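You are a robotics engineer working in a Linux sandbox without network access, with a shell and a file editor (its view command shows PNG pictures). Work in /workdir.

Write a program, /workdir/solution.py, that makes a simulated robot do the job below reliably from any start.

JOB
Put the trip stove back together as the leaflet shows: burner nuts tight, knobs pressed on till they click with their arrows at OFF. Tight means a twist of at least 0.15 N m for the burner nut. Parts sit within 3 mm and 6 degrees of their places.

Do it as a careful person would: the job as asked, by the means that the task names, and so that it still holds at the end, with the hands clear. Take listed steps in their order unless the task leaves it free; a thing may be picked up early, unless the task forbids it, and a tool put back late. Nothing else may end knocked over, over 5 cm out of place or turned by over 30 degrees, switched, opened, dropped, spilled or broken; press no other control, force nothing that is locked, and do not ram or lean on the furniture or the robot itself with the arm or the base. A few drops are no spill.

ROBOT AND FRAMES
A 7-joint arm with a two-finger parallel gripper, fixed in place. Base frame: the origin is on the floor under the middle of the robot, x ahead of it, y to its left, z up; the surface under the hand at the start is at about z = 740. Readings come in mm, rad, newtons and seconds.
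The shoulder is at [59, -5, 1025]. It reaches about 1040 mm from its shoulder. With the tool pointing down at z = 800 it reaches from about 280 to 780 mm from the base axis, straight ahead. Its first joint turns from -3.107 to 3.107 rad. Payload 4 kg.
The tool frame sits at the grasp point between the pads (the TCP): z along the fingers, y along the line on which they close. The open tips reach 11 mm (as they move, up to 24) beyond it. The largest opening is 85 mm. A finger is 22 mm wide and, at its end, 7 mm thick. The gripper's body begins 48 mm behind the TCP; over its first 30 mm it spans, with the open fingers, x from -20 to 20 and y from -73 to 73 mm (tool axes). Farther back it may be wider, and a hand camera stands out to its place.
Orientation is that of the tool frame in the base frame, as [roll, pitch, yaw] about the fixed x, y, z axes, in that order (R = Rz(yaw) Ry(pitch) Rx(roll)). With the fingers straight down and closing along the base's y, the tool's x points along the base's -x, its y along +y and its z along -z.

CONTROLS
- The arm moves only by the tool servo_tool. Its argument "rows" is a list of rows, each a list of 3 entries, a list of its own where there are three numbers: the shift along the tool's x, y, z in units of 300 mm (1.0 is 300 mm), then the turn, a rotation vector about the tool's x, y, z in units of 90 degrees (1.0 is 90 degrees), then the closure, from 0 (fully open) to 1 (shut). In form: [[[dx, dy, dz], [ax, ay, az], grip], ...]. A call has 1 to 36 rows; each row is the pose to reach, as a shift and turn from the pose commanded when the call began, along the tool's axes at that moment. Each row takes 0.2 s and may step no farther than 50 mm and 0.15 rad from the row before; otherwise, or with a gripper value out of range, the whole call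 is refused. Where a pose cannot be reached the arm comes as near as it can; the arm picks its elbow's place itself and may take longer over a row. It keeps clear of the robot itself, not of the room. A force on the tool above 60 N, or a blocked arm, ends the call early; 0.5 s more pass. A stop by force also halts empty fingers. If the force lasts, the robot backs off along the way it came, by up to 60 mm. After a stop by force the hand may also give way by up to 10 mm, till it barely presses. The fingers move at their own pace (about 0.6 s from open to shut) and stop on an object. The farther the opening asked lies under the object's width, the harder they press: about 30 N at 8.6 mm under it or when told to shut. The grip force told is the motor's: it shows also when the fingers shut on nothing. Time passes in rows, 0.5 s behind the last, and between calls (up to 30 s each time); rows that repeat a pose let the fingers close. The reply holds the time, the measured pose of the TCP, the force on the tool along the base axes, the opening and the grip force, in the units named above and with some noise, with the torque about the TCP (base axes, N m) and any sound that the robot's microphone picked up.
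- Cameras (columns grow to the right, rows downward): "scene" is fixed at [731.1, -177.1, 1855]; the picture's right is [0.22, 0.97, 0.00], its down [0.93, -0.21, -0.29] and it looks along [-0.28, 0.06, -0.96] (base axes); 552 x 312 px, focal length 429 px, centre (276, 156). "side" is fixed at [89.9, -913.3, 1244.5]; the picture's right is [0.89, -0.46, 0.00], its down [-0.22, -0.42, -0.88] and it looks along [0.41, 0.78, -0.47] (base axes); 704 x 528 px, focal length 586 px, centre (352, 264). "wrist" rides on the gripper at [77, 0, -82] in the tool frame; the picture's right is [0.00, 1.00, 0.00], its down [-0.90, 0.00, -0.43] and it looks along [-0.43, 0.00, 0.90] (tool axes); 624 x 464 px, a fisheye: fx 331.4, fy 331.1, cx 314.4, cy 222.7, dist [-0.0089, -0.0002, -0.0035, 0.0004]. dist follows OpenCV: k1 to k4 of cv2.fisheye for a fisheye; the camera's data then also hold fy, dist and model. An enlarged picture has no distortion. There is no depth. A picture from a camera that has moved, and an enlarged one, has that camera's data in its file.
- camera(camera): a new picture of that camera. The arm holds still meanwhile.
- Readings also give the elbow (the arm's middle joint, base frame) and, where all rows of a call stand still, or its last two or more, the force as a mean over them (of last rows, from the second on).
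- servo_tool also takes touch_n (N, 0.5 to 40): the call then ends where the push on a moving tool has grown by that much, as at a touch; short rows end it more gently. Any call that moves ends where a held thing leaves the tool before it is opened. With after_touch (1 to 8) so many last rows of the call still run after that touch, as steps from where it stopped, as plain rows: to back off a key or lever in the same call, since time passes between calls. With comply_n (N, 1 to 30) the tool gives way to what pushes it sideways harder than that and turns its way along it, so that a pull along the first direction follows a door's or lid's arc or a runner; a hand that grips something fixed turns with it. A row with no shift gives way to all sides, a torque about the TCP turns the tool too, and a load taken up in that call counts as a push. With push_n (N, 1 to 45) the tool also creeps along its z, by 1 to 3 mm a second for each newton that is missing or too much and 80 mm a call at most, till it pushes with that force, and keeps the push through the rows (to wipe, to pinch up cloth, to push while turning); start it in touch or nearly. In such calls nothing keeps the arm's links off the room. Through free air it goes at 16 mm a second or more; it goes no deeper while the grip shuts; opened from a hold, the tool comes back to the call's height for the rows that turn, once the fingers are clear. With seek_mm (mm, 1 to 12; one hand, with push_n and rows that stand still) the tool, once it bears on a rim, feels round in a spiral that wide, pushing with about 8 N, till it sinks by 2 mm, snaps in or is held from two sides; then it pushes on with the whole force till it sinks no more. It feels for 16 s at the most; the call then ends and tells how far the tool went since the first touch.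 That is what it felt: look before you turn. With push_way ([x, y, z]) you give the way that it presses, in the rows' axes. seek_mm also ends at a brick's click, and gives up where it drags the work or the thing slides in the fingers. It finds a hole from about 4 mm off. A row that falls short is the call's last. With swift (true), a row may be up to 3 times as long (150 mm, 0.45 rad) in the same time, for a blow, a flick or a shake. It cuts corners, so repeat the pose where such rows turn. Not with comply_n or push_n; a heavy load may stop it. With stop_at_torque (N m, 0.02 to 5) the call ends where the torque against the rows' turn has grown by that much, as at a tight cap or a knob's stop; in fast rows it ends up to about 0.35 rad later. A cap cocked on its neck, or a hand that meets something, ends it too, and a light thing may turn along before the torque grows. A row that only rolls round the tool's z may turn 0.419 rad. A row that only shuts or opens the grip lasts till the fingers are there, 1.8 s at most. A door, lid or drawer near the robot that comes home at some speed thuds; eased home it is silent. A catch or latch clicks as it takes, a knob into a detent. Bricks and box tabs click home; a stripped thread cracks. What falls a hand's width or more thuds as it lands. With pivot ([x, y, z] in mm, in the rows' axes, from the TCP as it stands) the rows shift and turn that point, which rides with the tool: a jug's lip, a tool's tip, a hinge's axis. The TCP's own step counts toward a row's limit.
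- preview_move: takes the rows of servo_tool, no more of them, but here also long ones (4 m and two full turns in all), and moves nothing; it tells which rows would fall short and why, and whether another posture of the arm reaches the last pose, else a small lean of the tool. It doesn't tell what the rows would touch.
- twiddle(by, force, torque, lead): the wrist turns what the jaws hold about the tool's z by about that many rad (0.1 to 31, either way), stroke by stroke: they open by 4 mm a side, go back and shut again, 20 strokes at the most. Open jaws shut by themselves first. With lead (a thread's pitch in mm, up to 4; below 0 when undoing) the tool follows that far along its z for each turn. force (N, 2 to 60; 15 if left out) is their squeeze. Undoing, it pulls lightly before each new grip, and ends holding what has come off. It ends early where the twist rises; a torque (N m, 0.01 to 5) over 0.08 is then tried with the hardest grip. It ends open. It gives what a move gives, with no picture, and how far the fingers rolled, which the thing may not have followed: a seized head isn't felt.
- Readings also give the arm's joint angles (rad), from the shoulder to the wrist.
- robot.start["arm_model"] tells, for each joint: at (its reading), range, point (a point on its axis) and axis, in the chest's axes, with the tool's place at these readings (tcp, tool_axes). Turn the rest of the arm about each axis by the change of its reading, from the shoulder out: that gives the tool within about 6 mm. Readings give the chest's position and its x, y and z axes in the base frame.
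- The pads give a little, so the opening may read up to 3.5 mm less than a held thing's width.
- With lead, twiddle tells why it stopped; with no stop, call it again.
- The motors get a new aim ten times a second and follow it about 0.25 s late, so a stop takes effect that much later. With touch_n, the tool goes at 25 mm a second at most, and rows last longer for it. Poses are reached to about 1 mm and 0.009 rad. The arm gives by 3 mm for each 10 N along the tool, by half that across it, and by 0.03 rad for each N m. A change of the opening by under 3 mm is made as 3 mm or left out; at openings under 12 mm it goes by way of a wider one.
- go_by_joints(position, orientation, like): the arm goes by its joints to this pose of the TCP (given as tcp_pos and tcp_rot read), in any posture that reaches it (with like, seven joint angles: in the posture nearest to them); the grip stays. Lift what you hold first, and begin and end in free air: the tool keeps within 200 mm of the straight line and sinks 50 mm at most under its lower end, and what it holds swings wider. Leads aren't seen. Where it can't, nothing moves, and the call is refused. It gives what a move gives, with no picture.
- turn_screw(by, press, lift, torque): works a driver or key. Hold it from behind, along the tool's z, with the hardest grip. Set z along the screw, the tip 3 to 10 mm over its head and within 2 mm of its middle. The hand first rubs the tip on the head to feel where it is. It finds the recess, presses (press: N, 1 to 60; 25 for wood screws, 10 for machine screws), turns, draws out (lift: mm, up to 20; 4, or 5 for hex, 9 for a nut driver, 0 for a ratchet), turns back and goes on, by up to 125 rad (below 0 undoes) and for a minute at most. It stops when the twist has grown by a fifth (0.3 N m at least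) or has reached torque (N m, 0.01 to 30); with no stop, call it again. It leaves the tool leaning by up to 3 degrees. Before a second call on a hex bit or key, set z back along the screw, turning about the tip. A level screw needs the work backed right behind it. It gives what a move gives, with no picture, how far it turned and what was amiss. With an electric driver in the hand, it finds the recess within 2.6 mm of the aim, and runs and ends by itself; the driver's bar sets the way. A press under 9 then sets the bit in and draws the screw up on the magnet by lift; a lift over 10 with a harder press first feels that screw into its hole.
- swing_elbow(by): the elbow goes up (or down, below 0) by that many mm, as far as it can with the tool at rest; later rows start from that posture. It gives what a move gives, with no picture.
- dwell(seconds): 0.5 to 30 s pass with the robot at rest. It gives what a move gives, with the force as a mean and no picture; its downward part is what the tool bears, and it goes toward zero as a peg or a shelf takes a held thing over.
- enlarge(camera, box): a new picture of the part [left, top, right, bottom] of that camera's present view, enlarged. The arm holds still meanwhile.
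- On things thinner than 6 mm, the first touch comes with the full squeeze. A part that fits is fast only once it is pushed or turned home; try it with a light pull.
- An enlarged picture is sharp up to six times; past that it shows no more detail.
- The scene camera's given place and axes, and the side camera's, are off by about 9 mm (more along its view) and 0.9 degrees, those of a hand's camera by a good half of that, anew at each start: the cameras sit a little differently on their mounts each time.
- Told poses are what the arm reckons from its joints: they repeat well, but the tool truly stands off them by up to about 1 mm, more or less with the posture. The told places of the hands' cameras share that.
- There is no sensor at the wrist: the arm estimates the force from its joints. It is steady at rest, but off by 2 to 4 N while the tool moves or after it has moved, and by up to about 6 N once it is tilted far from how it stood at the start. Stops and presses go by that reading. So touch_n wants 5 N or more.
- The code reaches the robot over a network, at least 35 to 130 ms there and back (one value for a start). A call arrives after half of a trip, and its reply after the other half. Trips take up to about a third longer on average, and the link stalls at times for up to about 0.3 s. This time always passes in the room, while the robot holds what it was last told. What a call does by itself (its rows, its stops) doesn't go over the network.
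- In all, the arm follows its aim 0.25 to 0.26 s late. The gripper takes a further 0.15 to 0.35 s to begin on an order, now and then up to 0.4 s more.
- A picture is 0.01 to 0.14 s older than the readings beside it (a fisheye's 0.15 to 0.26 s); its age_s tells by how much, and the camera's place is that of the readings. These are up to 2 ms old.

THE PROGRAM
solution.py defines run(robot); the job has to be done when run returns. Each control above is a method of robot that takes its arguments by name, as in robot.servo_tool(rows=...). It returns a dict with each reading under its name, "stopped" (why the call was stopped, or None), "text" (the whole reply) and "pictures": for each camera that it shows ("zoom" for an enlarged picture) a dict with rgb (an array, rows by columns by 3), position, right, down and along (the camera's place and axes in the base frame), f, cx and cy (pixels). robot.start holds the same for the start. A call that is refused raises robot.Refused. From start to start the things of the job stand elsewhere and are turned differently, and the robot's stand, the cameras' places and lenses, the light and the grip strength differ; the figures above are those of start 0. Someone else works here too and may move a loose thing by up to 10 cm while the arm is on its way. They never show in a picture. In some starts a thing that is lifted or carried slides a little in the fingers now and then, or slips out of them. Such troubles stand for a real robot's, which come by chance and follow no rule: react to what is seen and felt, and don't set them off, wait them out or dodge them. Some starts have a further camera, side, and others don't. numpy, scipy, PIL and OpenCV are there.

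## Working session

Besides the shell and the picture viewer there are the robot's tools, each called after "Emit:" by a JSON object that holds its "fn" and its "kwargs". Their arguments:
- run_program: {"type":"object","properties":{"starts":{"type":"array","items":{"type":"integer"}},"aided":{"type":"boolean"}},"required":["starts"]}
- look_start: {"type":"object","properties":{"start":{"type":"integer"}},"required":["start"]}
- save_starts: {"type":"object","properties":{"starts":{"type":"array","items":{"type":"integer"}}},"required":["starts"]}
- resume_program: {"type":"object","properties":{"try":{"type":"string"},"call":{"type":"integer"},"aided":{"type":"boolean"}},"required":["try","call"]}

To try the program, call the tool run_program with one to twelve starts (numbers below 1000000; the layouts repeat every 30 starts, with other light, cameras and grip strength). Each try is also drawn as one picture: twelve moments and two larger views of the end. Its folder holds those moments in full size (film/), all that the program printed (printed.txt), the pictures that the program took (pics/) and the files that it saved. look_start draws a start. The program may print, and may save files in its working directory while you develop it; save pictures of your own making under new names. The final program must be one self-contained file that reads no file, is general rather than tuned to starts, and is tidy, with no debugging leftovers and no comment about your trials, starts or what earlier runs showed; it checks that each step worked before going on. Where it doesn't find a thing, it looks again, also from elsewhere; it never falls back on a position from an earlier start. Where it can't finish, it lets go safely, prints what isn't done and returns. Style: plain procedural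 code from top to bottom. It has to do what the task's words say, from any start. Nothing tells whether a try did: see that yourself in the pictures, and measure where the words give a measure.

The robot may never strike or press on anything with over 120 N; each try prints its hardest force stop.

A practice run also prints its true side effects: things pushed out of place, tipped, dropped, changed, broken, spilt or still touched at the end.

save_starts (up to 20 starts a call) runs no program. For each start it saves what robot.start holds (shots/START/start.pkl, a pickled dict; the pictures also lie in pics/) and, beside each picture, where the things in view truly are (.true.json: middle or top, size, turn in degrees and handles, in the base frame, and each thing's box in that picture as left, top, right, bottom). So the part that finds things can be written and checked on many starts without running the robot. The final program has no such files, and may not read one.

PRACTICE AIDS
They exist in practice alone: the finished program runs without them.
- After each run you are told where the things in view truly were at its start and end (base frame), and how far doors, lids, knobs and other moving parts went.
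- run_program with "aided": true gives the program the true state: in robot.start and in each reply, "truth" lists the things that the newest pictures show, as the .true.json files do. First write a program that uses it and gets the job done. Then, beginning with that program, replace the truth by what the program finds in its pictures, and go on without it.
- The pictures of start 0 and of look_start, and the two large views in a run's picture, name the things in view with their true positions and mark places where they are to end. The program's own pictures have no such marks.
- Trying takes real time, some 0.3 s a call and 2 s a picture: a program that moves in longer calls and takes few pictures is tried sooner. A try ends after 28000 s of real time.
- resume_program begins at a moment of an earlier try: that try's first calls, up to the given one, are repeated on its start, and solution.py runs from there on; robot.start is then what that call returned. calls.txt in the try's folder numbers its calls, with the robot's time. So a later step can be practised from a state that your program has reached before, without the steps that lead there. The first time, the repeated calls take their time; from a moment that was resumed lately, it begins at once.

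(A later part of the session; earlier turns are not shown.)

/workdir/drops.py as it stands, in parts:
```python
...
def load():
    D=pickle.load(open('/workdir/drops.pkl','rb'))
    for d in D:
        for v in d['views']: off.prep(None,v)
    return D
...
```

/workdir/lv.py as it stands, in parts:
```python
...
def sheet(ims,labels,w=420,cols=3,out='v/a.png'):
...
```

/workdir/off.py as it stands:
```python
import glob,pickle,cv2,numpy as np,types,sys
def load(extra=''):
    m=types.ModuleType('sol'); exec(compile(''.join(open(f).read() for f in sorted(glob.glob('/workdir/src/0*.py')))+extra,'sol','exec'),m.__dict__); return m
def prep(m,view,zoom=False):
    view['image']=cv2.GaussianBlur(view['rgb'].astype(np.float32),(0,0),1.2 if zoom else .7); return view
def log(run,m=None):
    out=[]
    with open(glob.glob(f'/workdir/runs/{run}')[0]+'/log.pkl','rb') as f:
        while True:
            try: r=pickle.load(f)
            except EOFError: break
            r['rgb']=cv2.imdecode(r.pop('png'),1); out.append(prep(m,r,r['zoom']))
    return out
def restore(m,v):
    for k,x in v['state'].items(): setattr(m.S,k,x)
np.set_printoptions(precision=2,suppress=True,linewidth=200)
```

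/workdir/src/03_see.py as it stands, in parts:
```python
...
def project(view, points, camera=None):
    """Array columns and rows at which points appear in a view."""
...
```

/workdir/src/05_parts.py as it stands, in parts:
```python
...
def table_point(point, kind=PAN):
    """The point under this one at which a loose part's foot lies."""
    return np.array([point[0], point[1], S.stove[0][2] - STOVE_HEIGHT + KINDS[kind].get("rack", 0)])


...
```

```bash
cd /workdir; cp solution.py sol_023.py; cp -r src src_023; grep -B4 -A2 "NOT SEATED" runs/023_*/say.txt | cut -c9-170; grep -c "snap" runs/023_*/say.txt; grep -h "HEARD" runs/023_*/say.txt | cut -c10- | sort | uniq -c; grep -h "caught up\|ASTRAY\|STUCK\|MOVED\|stood" runs/023_*/say.txt | cut -c1-150
```

```text
_start1002/say.txt-[ 221.4] in hand copper ring [-0.21  0.1   0.  ] 0.67 [0.3  0.04 1.39] -0.3 0.92 
_start1002/say.txt-[ 222.6] settled [ 0.22 -0.03 36.8 ] [ 0.09 -0.11  0.06]
_start1002/say.txt-[ 225.3] insert copper ring (0, 0) gap -1.1 [0.47 0.28] [-1.0, -1.7, 5.5] 42.0 
_start1002/say.txt-[ 228.9] there copper ring False [-0.07  0.32  3.77] 0.57
_start1002/say.txt:[ 228.9] NOT SEATED copper ring
_start1002/say.txt-[ 236.1] there copper ring True [ 0.37 -0.31  0.35] 0.94
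_start1002/say.txt-[ 241.4] there burner plate False [ 0.6  -0.34  0.87] 0.88

_start1005/say.txt-[1030.7] shut 10.0 40.4 [0.5, -0.2, 1.1]
_start1005/say.txt-[1036.0] end grate bar [ 1.83  0.14 -0.  ] 0.71
_start1005/say.txt-[1042.0] settled [ 0.38 -0.17 19.3 ] [ 0.32 -0.   -0.12]
_start1005/say.txt-[1044.0] insert grate bar (0, 0) gap 3.9 [0.55 0.05] [-0.6, -0.2, 0.3] 10.0 stopped in row 6: th
_start1005/say.txt:[1047.1] NOT SEATED grate bar
_start1005/say.txt-[1054.7] there grate bar True [-1.09  0.84  0.78] 0.66
_start1005/say.txt-[1063.8] grasp grate bar short -0.1  lean -0.00 open 26 

_start1008/say.txt-[ 904.4] shut 9.8 43.7 [0.2, -3.0, 0.0]
_start1008/say.txt-[ 911.2] end grate bar [-0.26  0.2  -0.  ] 0.76
_start1008/say.txt-[ 917.8] settled [-0.06  1.36 20.  ] [ 0.09  0.11 -0.19]
_start1008/say.txt-[ 919.8] insert grate bar (0, 0) gap 3.5 [ 0.4  -0.34] [-0.8, -1.2, 2.0] 10.1 stopped in row 6: th
_start1008/say.txt:[ 923.1] NOT SEATED grate bar
_start1008/say.txt-[ 930.6] there grate bar True [-0.08  0.22 -0.31] 0.70
_start1008/say.txt-[ 941.2] grasp grate bar short -0.0  lean -0.00 open 26 

_start1009/say.txt-[ 947.1] shut 9.6 41.7 [1.9, -0.6, 1.2]
_start1009/say.txt-[ 952.6] end grate bar [1.1 0.1 0. ] 0.76
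_start1009/say.txt-[ 957.5] settled [ 0.13 -0.35 20.1 ] [ 0.21 -0.11  0.17]
_start1009/say.txt-[ 959.4] insert grate bar (0, 0) gap 6.1 [ 0.46 -0.58] [-1.5, -0.3, 1.3] 10.0 stopped in row 6: th
_start1009/say.txt:[ 962.5] NOT SEATED grate bar
_start1009/say.txt-[ 969.9] there grate bar True [-0.01  0.17  0.14] 0.75
_start1009/say.txt-[ 978.2] grasp grate bar short -0.6  lean -0.00 open 26 

_start1010/say.txt-[ 817.6] shut 9.9 27.0 [-1.0, 0.4, -0.7]
_start1010/say.txt-[ 824.9] end grate bar [-0.04  0.02  0.  ] 0.71
_start1010/say.txt-[ 830.5] settled [-0.33  0.13 20.1 ] [-0.21  0.11 -0.03]
_start1010/say.txt-[ 832.2] insert grate bar (0, 0) gap 8.5 [0.18 0.55] [-1.7, -0.3, -0.4] 9.9 stopped in row 6: th
_start1010/say.txt:[ 835.2] NOT SEATED grate bar
_start1010/say.txt-[ 842.1] there grate bar True [0.16 0.44 0.09] 0.71
_start1010/say.txt-[ 851.8] grasp grate bar short -0.2  lean -0.00 open 26 
runs/023_start1000/say.txt:4
runs/023_start1001/say.txt:4
runs/023_start1002/say.txt:4
runs/023_start1003/say.txt:4
runs/023_start1004/say.txt:4
runs/023_start1005/say.txt:4
runs/023_start1006/say.txt:4
runs/023_start1007/say.txt:4
runs/023_start1008/say.txt:4
runs/023_start1009/say.txt:4
runs/023_start1010/say.txt:4
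runs/023_start1011/say.txt:4
     24 HEARD servo_tool : snap
      1 HEARD servo_tool : thud
[ 767.7] caught up False
[ 806.3] caught up False
[ 778.4] caught up False
[ 820.7] caught up False
[ 777.0] caught up False
[ 817.3] caught up False
[1038.4] stood gap 4.9 [-7.63 -0.   88.89] [-7.63 -0.   83.66] 2.8
[ 321.1] in hand burner plate [ 1.82  0.58 -0.  ] 0.51 [ 0.92  0.52 -2.67] -3.4 0.81 MOVED
[ 843.2] caught up False
[ 880.1] caught up False
[ 773.2] caught up False
[ 818.9] caught up False
[ 912.2] caught up False
[ 958.1] caught up False
[ 759.5] caught up False
[ 796.6] caught up False
[  31.4] caught up False
[  54.4] caught up False
[  78.5] in hand drip pan [ 0.05  0.08 -0.  ] 0.63 [-2.27  0.19 -2.65] 1.3 0.74 MOVED
[ 108.1] in hand drip pan [ 0.01 -0.38  0.  ] 0.63 [-2.42 -0.34 -2.56] 1.2 0.76 MOVED
[ 154.4] caught up False
[ 200.4] caught up False
[ 218.2] caught up False
[ 796.7] caught up False
[ 841.3] caught up False
[ 943.6] caught up False
[ 981.5] caught up False
[1086.1] stood gap 4.7 [ 2.7   0.   83.88] [ 3.18  0.   83.42] 2.7
[  91.8] in hand drip pan [ 0.78  0.25 -0.  ] 0.32 [-0.59  1.05 -4.35] 0.7 0.82 MOVED
[ 787.9] caught up False
[ 831.1] caught up False
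[ 835.5] caught up False
[ 875.4] caught up False
[ 219.6] in hand copper ring [1.   0.43 0.  ] 0.56 [-0.24  0.36 -2.82] -0.9 0.94 MOVED
[ 763.6] caught up False
[ 805.9] caught up False
[ 775.4] caught up False
[ 817.9] caught up False
```

View /workdir/runs/023_start1005/film.png

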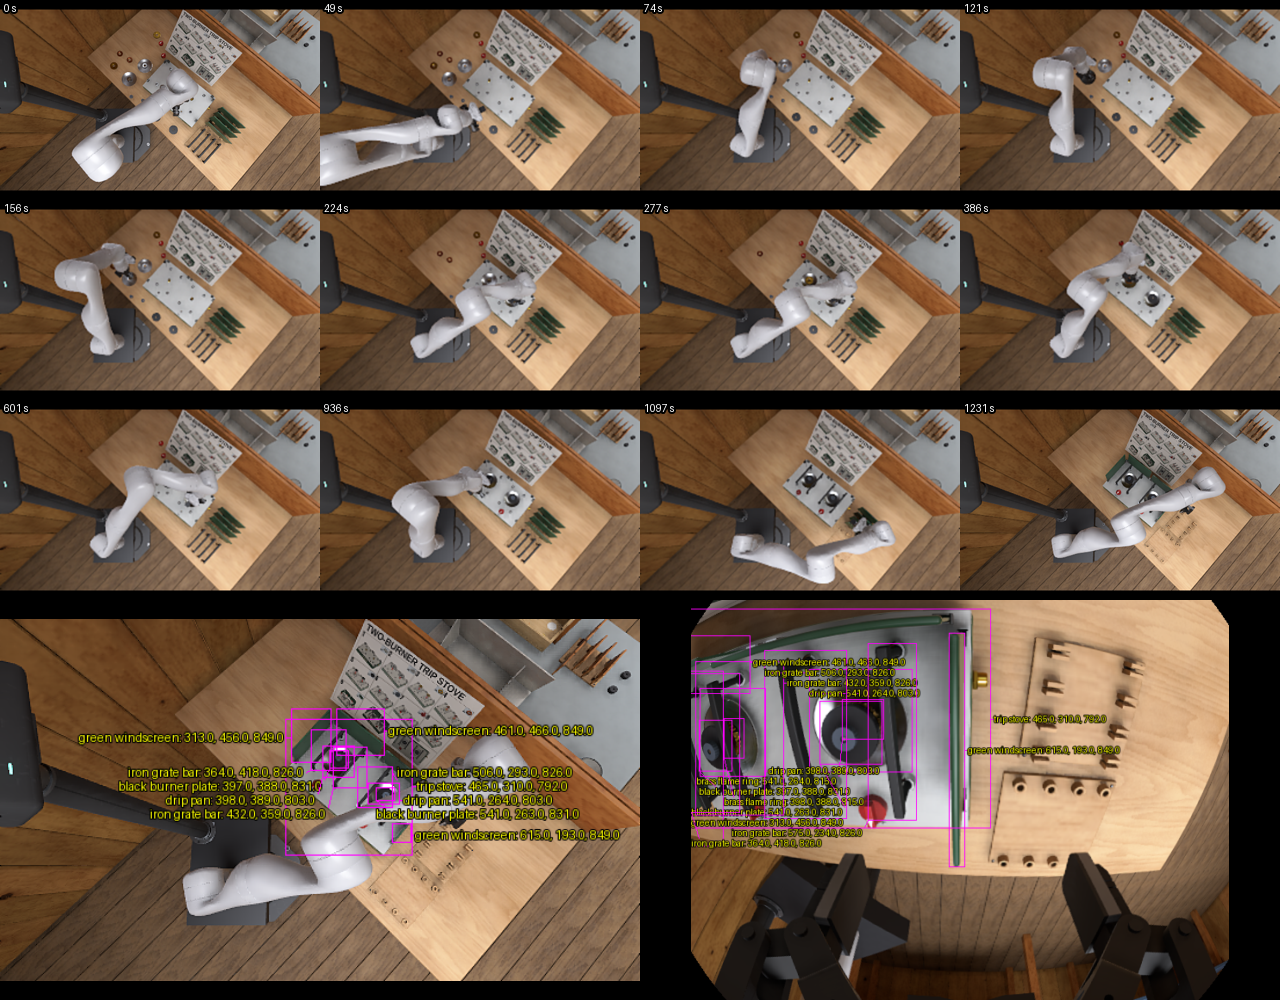

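```bash
cd /workdir && cat > x28.py <<'EOF'
import drops,off,lv,sys,numpy as np,cv2
M=drops.M; D=drops.load()
ims,ls=[],[]
for i in map(int,sys.argv[1:]):
    d=D[i]
    for v in d['views'][:3]:
        off.restore(M,v); t=d['truth']
        c=np.array(t['centre']) if t else M.table_point(d['point'])
        u=M.project(v,c); h=70 if t else 330; ims.append(cv2.resize(cv2.getRectSubPix(v['rgb'],(h,h),tuple(map(float,u))),(200,200),interpolation=cv2.INTER_CUBIC)); ls.append('%d %s t%s'%(i,d['kind'][:6],t and t['tilt']))
lv.sheet(ims,ls,w=200,cols=6)
EOF
python3 x28.py 57 3 95 26 102 42 126 36 98 99 143 155; ls runs/023_start1000/pics | head -20
```

```text
000_scene.json
000_scene.png
000_side.json
000_side.png
000_wrist.json
000_wrist.png
005_wrist.json
005_wrist.png
007_wrist.json
007_wrist.png
010_wrist.json
010_wrist.png
012_wrist.json
012_wrist.png
015_wrist.json
015_wrist.png
017_wrist.json
017_wrist.png
020_wrist.json
020_wrist.png
```

View /workdir/v/a.png

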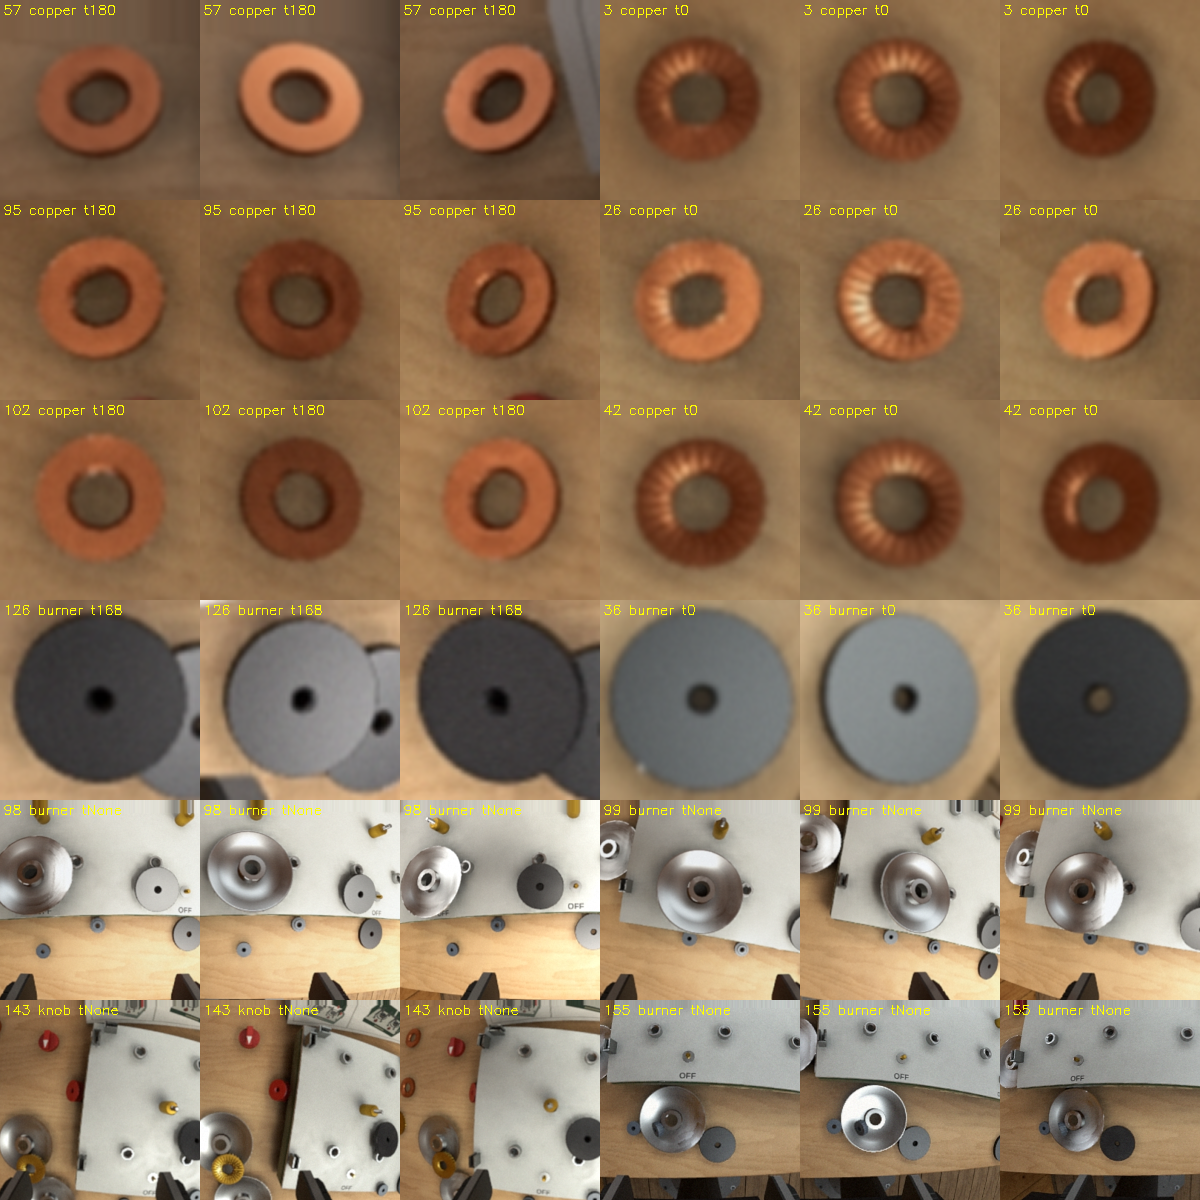

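```bash
cd /workdir && wc -l src/*.py && cat src/01_head.py src/02_arm.py src/03_see.py
```

```text
   93 src/01_head.py
  128 src/02_arm.py
  221 src/03_see.py
  129 src/04_stove.py
  157 src/05_parts.py
   80 src/05b_strays.py
  169 src/06_plan.py
  183 src/07_take.py
  168 src/08_set.py
  167 src/09_job.py
   42 src/dev.py
    9 src/t1.py
    6 src/t2.py
    4 src/t3.py
   10 src/t4.py
   52 src/t5.py
   29 src/t6.py
 1647 total
"""Puts the two-burner trip stove back together, step by step as its leaflet shows.

Lengths are in mm and angles in rad. A pose is a pair (position, 3x3 axes) in the base frame.
The stove's frame has its origin in the middle of the white top, x to the right and y to the back.
A part's frame has its origin in the middle of its foot and z up; its x runs along a bar or a
screen, and against the arrow of a knob. A bar that lies on its side counts as a kind of its own:
its foot is the lower face of its rail, and its legs point along -y.
"""
from functools import partial
from types import SimpleNamespace

import cv2
import numpy as np
from scipy.ndimage import map_coordinates
from scipy.optimize import least_squares
from scipy.spatial.transform import Rotation

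UP = np.array([0.0, 0.0, 1.0])
FLIP = np.diag([1.0, -1.0, -1.0])

# The robot.
FULL_OPENING = 85.2
WRIST_LENGTH = 309.5
WRIST_RANGE = (254.0, 725.0)
HEADING_RANGE = 2.55
HOME_JOINTS = [0.0, 0.3, 0.0, 1.6, 0.0, 1.2, 0.0]

# The stove.
TABLE_Z = 740.0
STOVE_HEIGHT = 55.0
POSTS = [(-95, 15), (95, 15)]
STUD_TIP = 49.0
STEMS = [(-95, -90), (95, -90)]
SOCKETS = [(x, y) for x in (-140, -50, 50, 140) for y in (-55, 85)]
BAR_PLACES = [(x, 15, np.pi / 2) for x in (-50, 50, 140, -140)]
SCREEN_PLACES = [(-200.5, 10.4, np.pi / 2), (-98, 112.4, 0), (98, 112.4, 0), (200.5, 10.4, np.pi / 2)]

# Points round the stove to look down on (x, y, z), from how far, and how far round them to search.
FIRST_SURVEY = [(345, 40, 60, 260, 170), (340, -140, 15, 260, 170), (20, -190, -55, 330, 290),
                (-380, -140, -55, 350, 290), (-400, 140, -55, 350, 290)]
SECOND_SURVEY = [(-290, 230, -55, 300, 260), (-500, 0, -55, 300, 260), (-220, -200, -55, 300, 260),
                 (150, -200, -55, 300, 260), (400, -80, 15, 300, 260), (380, 120, 60, 260, 220)]

# The parts. half: half length and half width; width: what the jaws read on it; tips: how high over
# its foot the fingertips hold it; seat: its foot over the stove's top; entry: how far over that it
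# meets its post, stem or socket; circles: radius and height of its rim, foot and hole; rack: its
# foot over the table.
PAN, BRASS, COPPER, PLATE, NUT = "drip pan", "brass ring", "copper ring", "burner plate", "burner nut"
KNOB, BAR, SCREEN, LYING_BAR = "knob", "grate bar", "windscreen", "lying bar"
ROUND, RACKED = (PAN, BRASS, COPPER, PLATE, NUT, KNOB), (BAR, SCREEN)
KINDS = {
    PAN: dict(half=(52, 52), height=16, width=32, tips=6, seat=0, entry=49, circles=[(51.7, 10.3)]),
    BRASS: dict(half=(27, 27), height=8, width=53.5, tips=1.2, seat=16, entry=33, circles=[(26.4, 8), (26.3, 0)]),
    COPPER: dict(half=(21, 21), height=8, width=41.2, tips=1.2, seat=24, entry=25, circles=[(20.45, 8), (20.45, 0)]),
    PLATE: dict(half=(29, 29), height=8, width=57.4, tips=1.2, seat=32, entry=17, circles=[(28.6, 8), (28.3, 0), (4.9, 8)]),
    NUT: dict(half=(12, 12), height=10.5, width=23.5, tips=1.5, seat=40, entry=9, circles=[(11.5, 10.5), (11.2, 1.5), (3.4, 10.5)]),
    KNOB: dict(half=(17, 17), height=24.5, width=33.6, tips=1.5, seat=1.5, entry=12, circles=[(16.9, 11.5), (16.9, 0)]),
    BAR: dict(half=(78, 5), height=63, width=10, tips=41, seat=0, entry=12, rack=8, rounding=2),
    SCREEN: dict(half=(90, 3), height=108, width=3.5, tips=61, seat=0, entry=24, rack=8, rounding=3),
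    LYING_BAR: dict(half=(78, 6), height=10, width=12.8, tips=1.0),
}

# What the program knows at the moment: the last reading, the pose and grip last asked for, the
# camera's correction, the stove's pose, the loose parts in sight and the parts that are mounted.
S = SimpleNamespace()


class GiveUp(Exception):
    """A step that cannot be finished."""


def about_z(angle):
    return Rotation.from_rotvec(angle * UP).as_matrix()


def wrap(angle):
    return (angle + np.pi) % (2 * np.pi) - np.pi


def yaw_of(axes):
    return np.arctan2(axes[1, 0] - axes[0, 1], axes[0, 0] + axes[1, 1])


def tilt_of(axes):
    return np.arccos(np.clip(axes[2, 2], -1, 1))


def on_stove(x, y, z=0.0):
    return S.stove[0] + S.stove[1] @ np.array([x, y, z], float)


def back_heading():
    return yaw_of(S.stove[1]) + np.pi / 2


# ---------------------------------------------------------------- the arm

def tool_pose():
    return np.array(S.now["tcp_pos"], float), Rotation.from_euler("xyz", S.now["tcp_rot"]).as_matrix()


def attitude(heading, lean=0.0):
    """Fingers down, the camera towards heading, the wrist leaning over the camera by lean."""
    return about_z(heading) @ Rotation.from_rotvec([0, lean, 0]).as_matrix() @ FLIP


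def tip_length(opening):
    return np.interp(opening, [0, 17, 30.5, 42.5, 55, 68.5, 85.2], [23.6, 24, 23.4, 22.1, 19.6, 16.6, 10.7])


def bearing(point):
    return np.arctan2(point[1] - S.shoulder[1], point[0] - S.shoulder[0])


def wrist_of(pose):
    return pose[0] - WRIST_LENGTH * pose[1][:, 2]


def reach_fault(pose):
    """How far, roughly in mm, a pose lies outside of what the arm reaches with ease."""
    wrist = wrist_of(pose)
    span = wrist - S.shoulder
    roll = abs(wrap(yaw_of(pose[1] @ FLIP) - bearing(wrist)))
    distance = np.linalg.norm(span)
    return max(0, WRIST_RANGE[0] - distance, distance - WRIST_RANGE[1], 170 - np.hypot(*span[:2]),
               200 * (roll - HEADING_RANGE))


def between(start, end, step=42.0):
    """Poses from start to end. The hand turns the way that its last joint has room for."""
    first, last = yaw_of(start[1] @ FLIP), yaw_of(end[1] @ FLIP)
    tilts = [Rotation.from_matrix(about_z(-h) @ pose[1] @ FLIP).as_rotvec() for h, pose in ((first, start), (last, end))]
    turn = wrap(last - first)
    if abs(turn) > 0.6:
        bearings = bearing(wrist_of(start)), bearing(wrist_of(end))
        roll = S.now["joint angles"][6] if start is S.aim else 0.0
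        turn = bearings[1] + wrap(last - bearings[1]) - (bearings[0] + roll + wrap(first - bearings[0] - roll))
    angle = np.hypot(turn, np.linalg.norm(tilts[1] - tilts[0]))
    count = int(max(1, np.ceil(np.linalg.norm(end[0] - start[0]) / step), np.ceil(angle / 0.135)))
    return [(start[0] + t * (end[0] - start[0]),
             about_z(first + t * turn) @ Rotation.from_rotvec(tilts[0] + t * (tilts[1] - tilts[0])).as_matrix() @ FLIP)
            for t in np.arange(1, count + 1) / count]


def follow(poses, **options):
    """Sends the poses as rows. True if the tool got to the last one."""
    for first in range(0, len(poses), 36):
        batch = poses[first:first + 36]
        origin, axes = S.aim
        rows = [[list((p - origin) @ axes / 300), list(Rotation.from_matrix(axes.T @ a).as_rotvec() / (np.pi / 2)),
                 S.closure] for p, a in batch]
        S.now = S.robot.servo_tool(rows=rows, **options)
        S.aim = tool_pose() if S.now["stopped"] else batch[-1]
        if S.now["stopped"]:
            return False
    return True


def pause():
    follow([S.aim] * 2)


def catch_up():
    """At rest in free air: takes over the tool's pose if it is not where the aim was reckoned to be."""
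    position, axes = tool_pose()
    turned = Rotation.from_matrix(axes.T @ S.aim[1]).magnitude() > 0.03
    astray = turned or np.linalg.norm(position - S.aim[0]) > 3
    if astray:
        S.aim = position, axes if turned else S.aim[1]
        say("caught up", turned)
    return astray


def move(position, axes=None, step=42.0, **options):
    return follow(between(S.aim, (np.array(position, float), S.aim[1] if axes is None else axes), step), **options)


def rise(height, **options):
    return move(S.aim[0] + height * UP, **options)


def lower_to(height, touch, line=UP):
    """Goes down along a line till the TCP is at a height or something is touched. Gives how far over it it ends."""
    (position, axes), slope = S.aim, line / line[2]
    if not move(position + slope * (height - position[2]), step=4, touch_n=touch) and "line" in S.now["stopped"]:
        S.aim = position + slope * (tool_pose()[0][2] - position[2]), axes
    return tool_pose()[0][2] - height


def settle(position, axes, point=(0, 0, 0)):
    """Moves to a pose in free air and takes out what is left of the error at a point of the tool's frame."""
    arrived = move(position, axes)
    for _ in range(4):
        here = tool_pose()
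        turn = Rotation.from_matrix(axes @ here[1].T).as_rotvec()
        mend = Rotation.from_rotvec(0.7 * turn * (abs(turn) > 0.007) * np.any(point)).as_matrix()
        error = position + axes @ point - here[0] - mend @ here[1] @ point
        if not arrived or np.hypot(*error[:2]) < 0.45 and abs(error[2]) < 1.5 and np.allclose(mend, np.eye(3)):
            break
        arrived = move(S.aim[0] + 0.7 * error, mend @ S.aim[1])
    if arrived:
        S.aim = np.array(position, float), S.aim[1]


def jaws(opening):
    S.closure = float(np.clip(1 - opening / FULL_OPENING, 0, 1))
    follow([S.aim])


def go_home(heading):
    """Brings the arm into its elbow-up posture, high over the table."""
    rise(max(0.0, 1090 - S.aim[0][2]))
    position = about_z(heading) @ [370, 0, 1100] + S.shoulder * [1, 1, 0]
    axes = attitude(heading, -0.25)
    try:
        S.now = S.robot.go_by_joints(position=list(position), like=[heading] + HOME_JOINTS[1:],
                                     orientation=list(Rotation.from_matrix(axes).as_euler("xyz")))
        S.aim = tool_pose()
    except S.robot.Refused:
        move(position, axes)
    pause()


# ---------------------------------------------------------------- pictures

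def told_camera(picture):
    axes = np.column_stack([picture["right"], picture["down"], picture["along"]])
    return np.array(picture["position"], float), Rotation.from_matrix(axes).as_matrix()


def corrected(camera, fix):
    return camera[0] + camera[1] @ fix[:3], camera[1] @ Rotation.from_rotvec(fix[3:]).as_matrix()


def camera_at(pose):
    return pose[0] + pose[1] @ S.mount[0], pose[1] @ S.mount[1]


def project(view, points, camera=None):
    """Array columns and rows at which points appear in a view."""
    eye, axes = camera or corrected(view["camera"], S.fix)
    x, y, z = np.moveaxis((points - eye) @ axes, -1, 0)
    if "dist" in view:
        radius = np.maximum(np.hypot(x, y), 1e-9)
        angle = np.arctan2(radius, z)
        scale = angle * np.polyval([*view["dist"][::-1], 1], angle ** 2) / radius
    else:
        scale = 1 / np.maximum(z, 1e-3)
    return np.stack([view["cx"] + view["f"] * x * scale, view["cy"] + view.get("fy", view["f"]) * y * scale], -1) - 0.5


def look(at=None, radius=0.0):
    """A picture of the hand's camera: all of it, or enlarged round a point."""
    if at is None:
        view = dict(S.robot.camera(camera="wrist")["pictures"]["wrist"])
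    else:
        camera = corrected(camera_at(tool_pose()), S.fix)
        size = np.array(S.lens["rgb"].shape[1::-1])
        half = np.clip(S.lens["f"] * radius / np.linalg.norm(at - camera[0]), 55, size[1] / 2 - 1)
        middle = np.clip(project(S.lens, at, camera), half, size - half)
        box = [int(v) for v in (*(middle - half), *(middle + half))]
        view = dict(S.robot.enlarge(camera="wrist", box=box)["pictures"]["zoom"])
    view.update(camera=told_camera(view), tool=tool_pose(), opening=S.now["grip_width"],
                image=cv2.GaussianBlur(view["rgb"].astype(np.float32), (0, 0), 0.7 if at is None else 1.2))
    return view


def sample(view, pixels):
    pixels = pixels.astype(np.float32)
    return cv2.remap(view["image"], pixels[..., 0], pixels[..., 1], cv2.INTER_LINEAR, borderMode=cv2.BORDER_REPLICATE)


def behind_hand(view, points):
    position, axes = view["tool"]
    eye = (corrected(view["camera"], S.fix)[0] - position) @ axes
    sight = (points - position) @ axes - eye
    half, tip = view["opening"] / 2, tip_length(view["opening"])
    hidden = np.zeros(points.shape[:-1], bool)
    for x in (21, 16, 12, 8, 4, 0, -4, -8, -12):
        share = (x - eye[0]) / np.minimum(sight[..., 0], -1e-6)
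        y, z = abs(eye[1] + share * sight[..., 1]), eye[2] + share * sight[..., 2]
        outer = np.interp(tip - z, [0, 18, 36, 60], [half + 10, half + 13, half + 24, 85])
        hidden |= (share < 1) & (z < (tip + 2 if x <= 12 else tip - 36)) & (y < outer) & ((y > half - 1.5) | (z < -42))
    return hidden


def behind_stove(eye, points):
    origin, axes = S.stove
    eye, points = (eye - origin) @ axes, (points - origin) @ axes
    crossing = points + (eye - points) * (points[..., 2] / (points[..., 2] - eye[2]))[..., None]
    return (points[..., 2] < -8) & (abs(crossing[..., 0]) < 212) & (abs(crossing[..., 1]) < 127)


def in_sight(view, points):
    eye, axes = corrected(view["camera"], S.fix)
    pixels = project(view, points)
    sight = points - eye
    seen = (pixels > 3).all(-1) & (pixels < np.array(view["rgb"].shape[1::-1]) - 4).all(-1)
    seen &= (sight @ axes[:, 2] > 0.55 * np.linalg.norm(sight, axis=-1)) & ~behind_hand(view, points)
    return seen if S.stove is None else seen & ~behind_stove(eye, points)


def plan_view(view, middle, half, cell):
    """A view redrawn on a level square: its points, their colours and which of them are in sight."""
    steps = np.arange(-int(half / cell), int(half / cell) + 1) * cell
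    points = middle + np.stack([*np.meshgrid(steps, steps), np.zeros((len(steps),) * 2)], -1)
    return points, sample(view, project(view, points)), in_sight(view, points)


# ---------------------------------------------------------------- outlines
# An outline is an array of rows: a point on an edge, the level outward normal there, and the sort of
# edge: any, one at a foot (seen only on the side that faces the camera), or one that is white inside.
ANY, FOOT, WHITE = 0, 1, 2


def circle(radius, z, sort=ANY):
    angles = np.linspace(0, 2 * np.pi, int(np.clip(4 * radius, 20, 96)), endpoint=False)
    x, y = np.cos(angles), np.sin(angles)
    return np.column_stack([radius * x, radius * y, 0 * x + z, x, y, 0 * x, 0 * x + sort])


def polygon(corners, z, spacing, sort=ANY):
    """The corners go round anticlockwise."""
    rows = []
    for a, b in zip(np.array(corners, float), np.roll(corners, -1, 0)):
        length = np.linalg.norm(b - a)
        for share in np.linspace(0, 1, max(6, int(length / spacing)) + 4)[2:-2]:
            rows.append([*(a + share * (b - a)), z, (b[1] - a[1]) / length, (a[0] - b[0]) / length, 0, sort])
    return np.array(rows)


def rectangle(x, y, z, spacing, sort=ANY):
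    return polygon([(-x, -y), (x, -y), (x, y), (-x, y)], z, spacing, sort)


STOVE_OUTLINE = rectangle(208, 123, -1.4, 6, WHITE)


def edge_field(channels, seen, weak, power):
    """Unit complex numbers that point across the edges, faded out where these are weaker than weak.

    With power 1 they point to the darker side; power 2 doubles the angle, so that the side does not count."""
    slopes = -(cv2.Sobel(channels, cv2.CV_32F, 1, 0) + 1j * cv2.Sobel(channels, cv2.CV_32F, 0, 1)) / 8
    field = np.atleast_3d(slopes ** power).mean(-1)
    return field / (abs(field) + weak ** power) * cv2.erode(seen.astype(np.uint8), np.ones((3, 3)))


def votes(field, outline, yaw, cell, power):
    """For each cell, the share of the outline that lies on edges if its middle is put there."""
    points = (outline[:, :3] @ about_z(yaw).T)[:, :2] / cell
    size = int(abs(points).max()) + 2
    kernel = np.zeros((2 * size + 1,) * 2, np.complex64)
    columns, rows = np.rint(points + size).astype(int).T
    np.add.at(kernel, (rows, columns), ((outline[:, 3] + 1j * outline[:, 4]) * np.exp(1j * yaw)) ** power / len(outline))
    return sum(cv2.filter2D(part(field).astype(np.float32), -1, np.ascontiguousarray(part(kernel)),
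                            borderType=cv2.BORDER_CONSTANT) for part in (np.real, np.imag))


def find_edges(view, outline, pose, reach):
    """Looks across an outline for the nearest clear edges, up to reach mm away.

    Gives the outline's points in sight, the pixels of their edges, the way across each in mm per pixel,
    and the contrast there."""
    points, normals = pose[0] + outline[:, :3] @ pose[1].T, outline[:, 3:6] @ pose[1].T
    eye, axes = corrected(view["camera"], S.fix)
    distance = np.linalg.norm(eye - points, axis=1)
    seen = in_sight(view, points) & ((outline[:, 6] != FOOT) | (((eye - points) * normals).sum(1) > 0.05 * distance))
    if not seen.any():
        return outline[:0, :3], np.zeros((0, 2)), np.zeros((0, 2)), np.zeros(0)
    points, normals = points[seen], normals[seen]
    scale = view["f"] / (distance[seen] if "dist" in view else (points - eye) @ axes[:, 2])
    pixels = project(view, points)
    along = project(view, points + np.cross(pose[1][:, 2], normals) * 0.1) - pixels
    along /= np.linalg.norm(along, axis=1)[:, None]
    across = along[:, ::-1] * [-1, 1]
    count = int(2 * reach * scale.mean()) + 4
    steps = np.arange(-count, count + 1) * 0.5
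    profile = sum(sample(view, (pixels + shift * along)[:, None] + steps[:, None] * across[:, None])
                  for shift in (-1.5, 0, 1.5)) / 3
    change = profile[:, :-2] - profile[:, 2:]
    slope = np.where(outline[seen, 6:] == WHITE, 1.7 * change[..., 2].clip(0), np.linalg.norm(change, axis=-1))
    peak = (slope[:, 1:-1] >= slope[:, 2:]) & (slope[:, 1:-1] >= slope[:, :-2])
    best = (slope[:, 1:-1] * peak * np.exp(-(steps[2:-2] / steps[-1]) ** 2)).argmax(1) + 1
    index = np.arange(len(best))
    before, at, after = (slope[index, best + k] for k in (-1, 0, 1))
    offset = steps[best + 1] + 0.5 * np.clip(0.5 * (before - after) / np.minimum(before - 2 * at + after, -1e-6), -1, 1)
    contrast = at * peak[index, best - 1] / (profile[index, best + 1].mean(-1) + 30)
    return outline[seen, :3], pixels + offset[:, None] * across, across / scale[:, None], contrast


def misfit(view, edges, pose, camera=None):
    points, pixels, across, _ = edges
    return ((project(view, pose[0] + points @ pose[1].T, camera) - pixels) * across).sum(1)


def clear_edges(view, outline, pose, reach):
    edges = find_edges(view, outline, pose, reach)
    return [values[edges[3] > 0.04] for values in edges]


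def shifted(pose, change):
    return pose[0] + pose[1] @ change[:3], pose[1] @ Rotation.from_rotvec(change[3:]).as_matrix()


def fit(views, outline, pose, slack, reaches):
    """Moves a pose till the outline lies on the edges of the views. slack: how far it may well be off,
    in its own axes (three shifts, three turns); 0 holds a value fast."""
    slack, amounts = np.array(slack, float), np.zeros(6)
    cameras = [corrected(view["camera"], S.fix) for view in views]

    def errors(values, found):
        moved = shifted(pose, values * slack)
        return np.concatenate([misfit(*case, moved, camera) for *case, camera in zip(views, found, cameras)] + [0.3 * values])

    for reach in reaches:
        found = [clear_edges(view, outline, shifted(pose, amounts * slack), reach) for view in views]
        if sum(len(edges[0]) for edges in found) < 8:
            break
        amounts = least_squares(errors, amounts, args=(found,), loss="cauchy", f_scale=max(0.2, reach / 3), max_nfev=20).x
    return shifted(pose, amounts * slack)


def support(view, outline, pose, tolerance=0.5):
    """The share of an outline that is in sight, and the share of that which lies on edges."""
    edges = find_edges(view, outline, pose, 1.5 * tolerance)
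    if len(edges[0]) < 8:
        return 0.0, 0.0
    on_edge = (abs(misfit(view, edges, pose)) < tolerance) & (edges[3] > 0.04)
    return len(on_edge) / (len(outline) - (outline[:, 6] == FOOT).sum() / 2), on_edge.mean()


def agreement(views, outline, pose, tolerance):
    """How well an outline lies on the edges of all views, from 0 to 1. Of three, two have to show it."""
    shares, goods = np.transpose([support(view, outline, pose, tolerance) for view in views])
    return shares @ goods / max(shares.sum(), 0.75 * len(views) - 0.74)


def best_fit(views, outline, pose, starts, slack, tolerance):
    """The best of the fits that begin at some shifts from a pose, and how well it agrees."""
    poses = [fit(views, outline, shifted(pose, np.r_[start, 0, 0, 0.0]), slack, (2.5, 1.2, 0.6)) for start in starts]
    scores = [agreement(views, outline, pose, tolerance) for pose in poses]
    return poses[int(np.argmax(scores))], max(scores)
```

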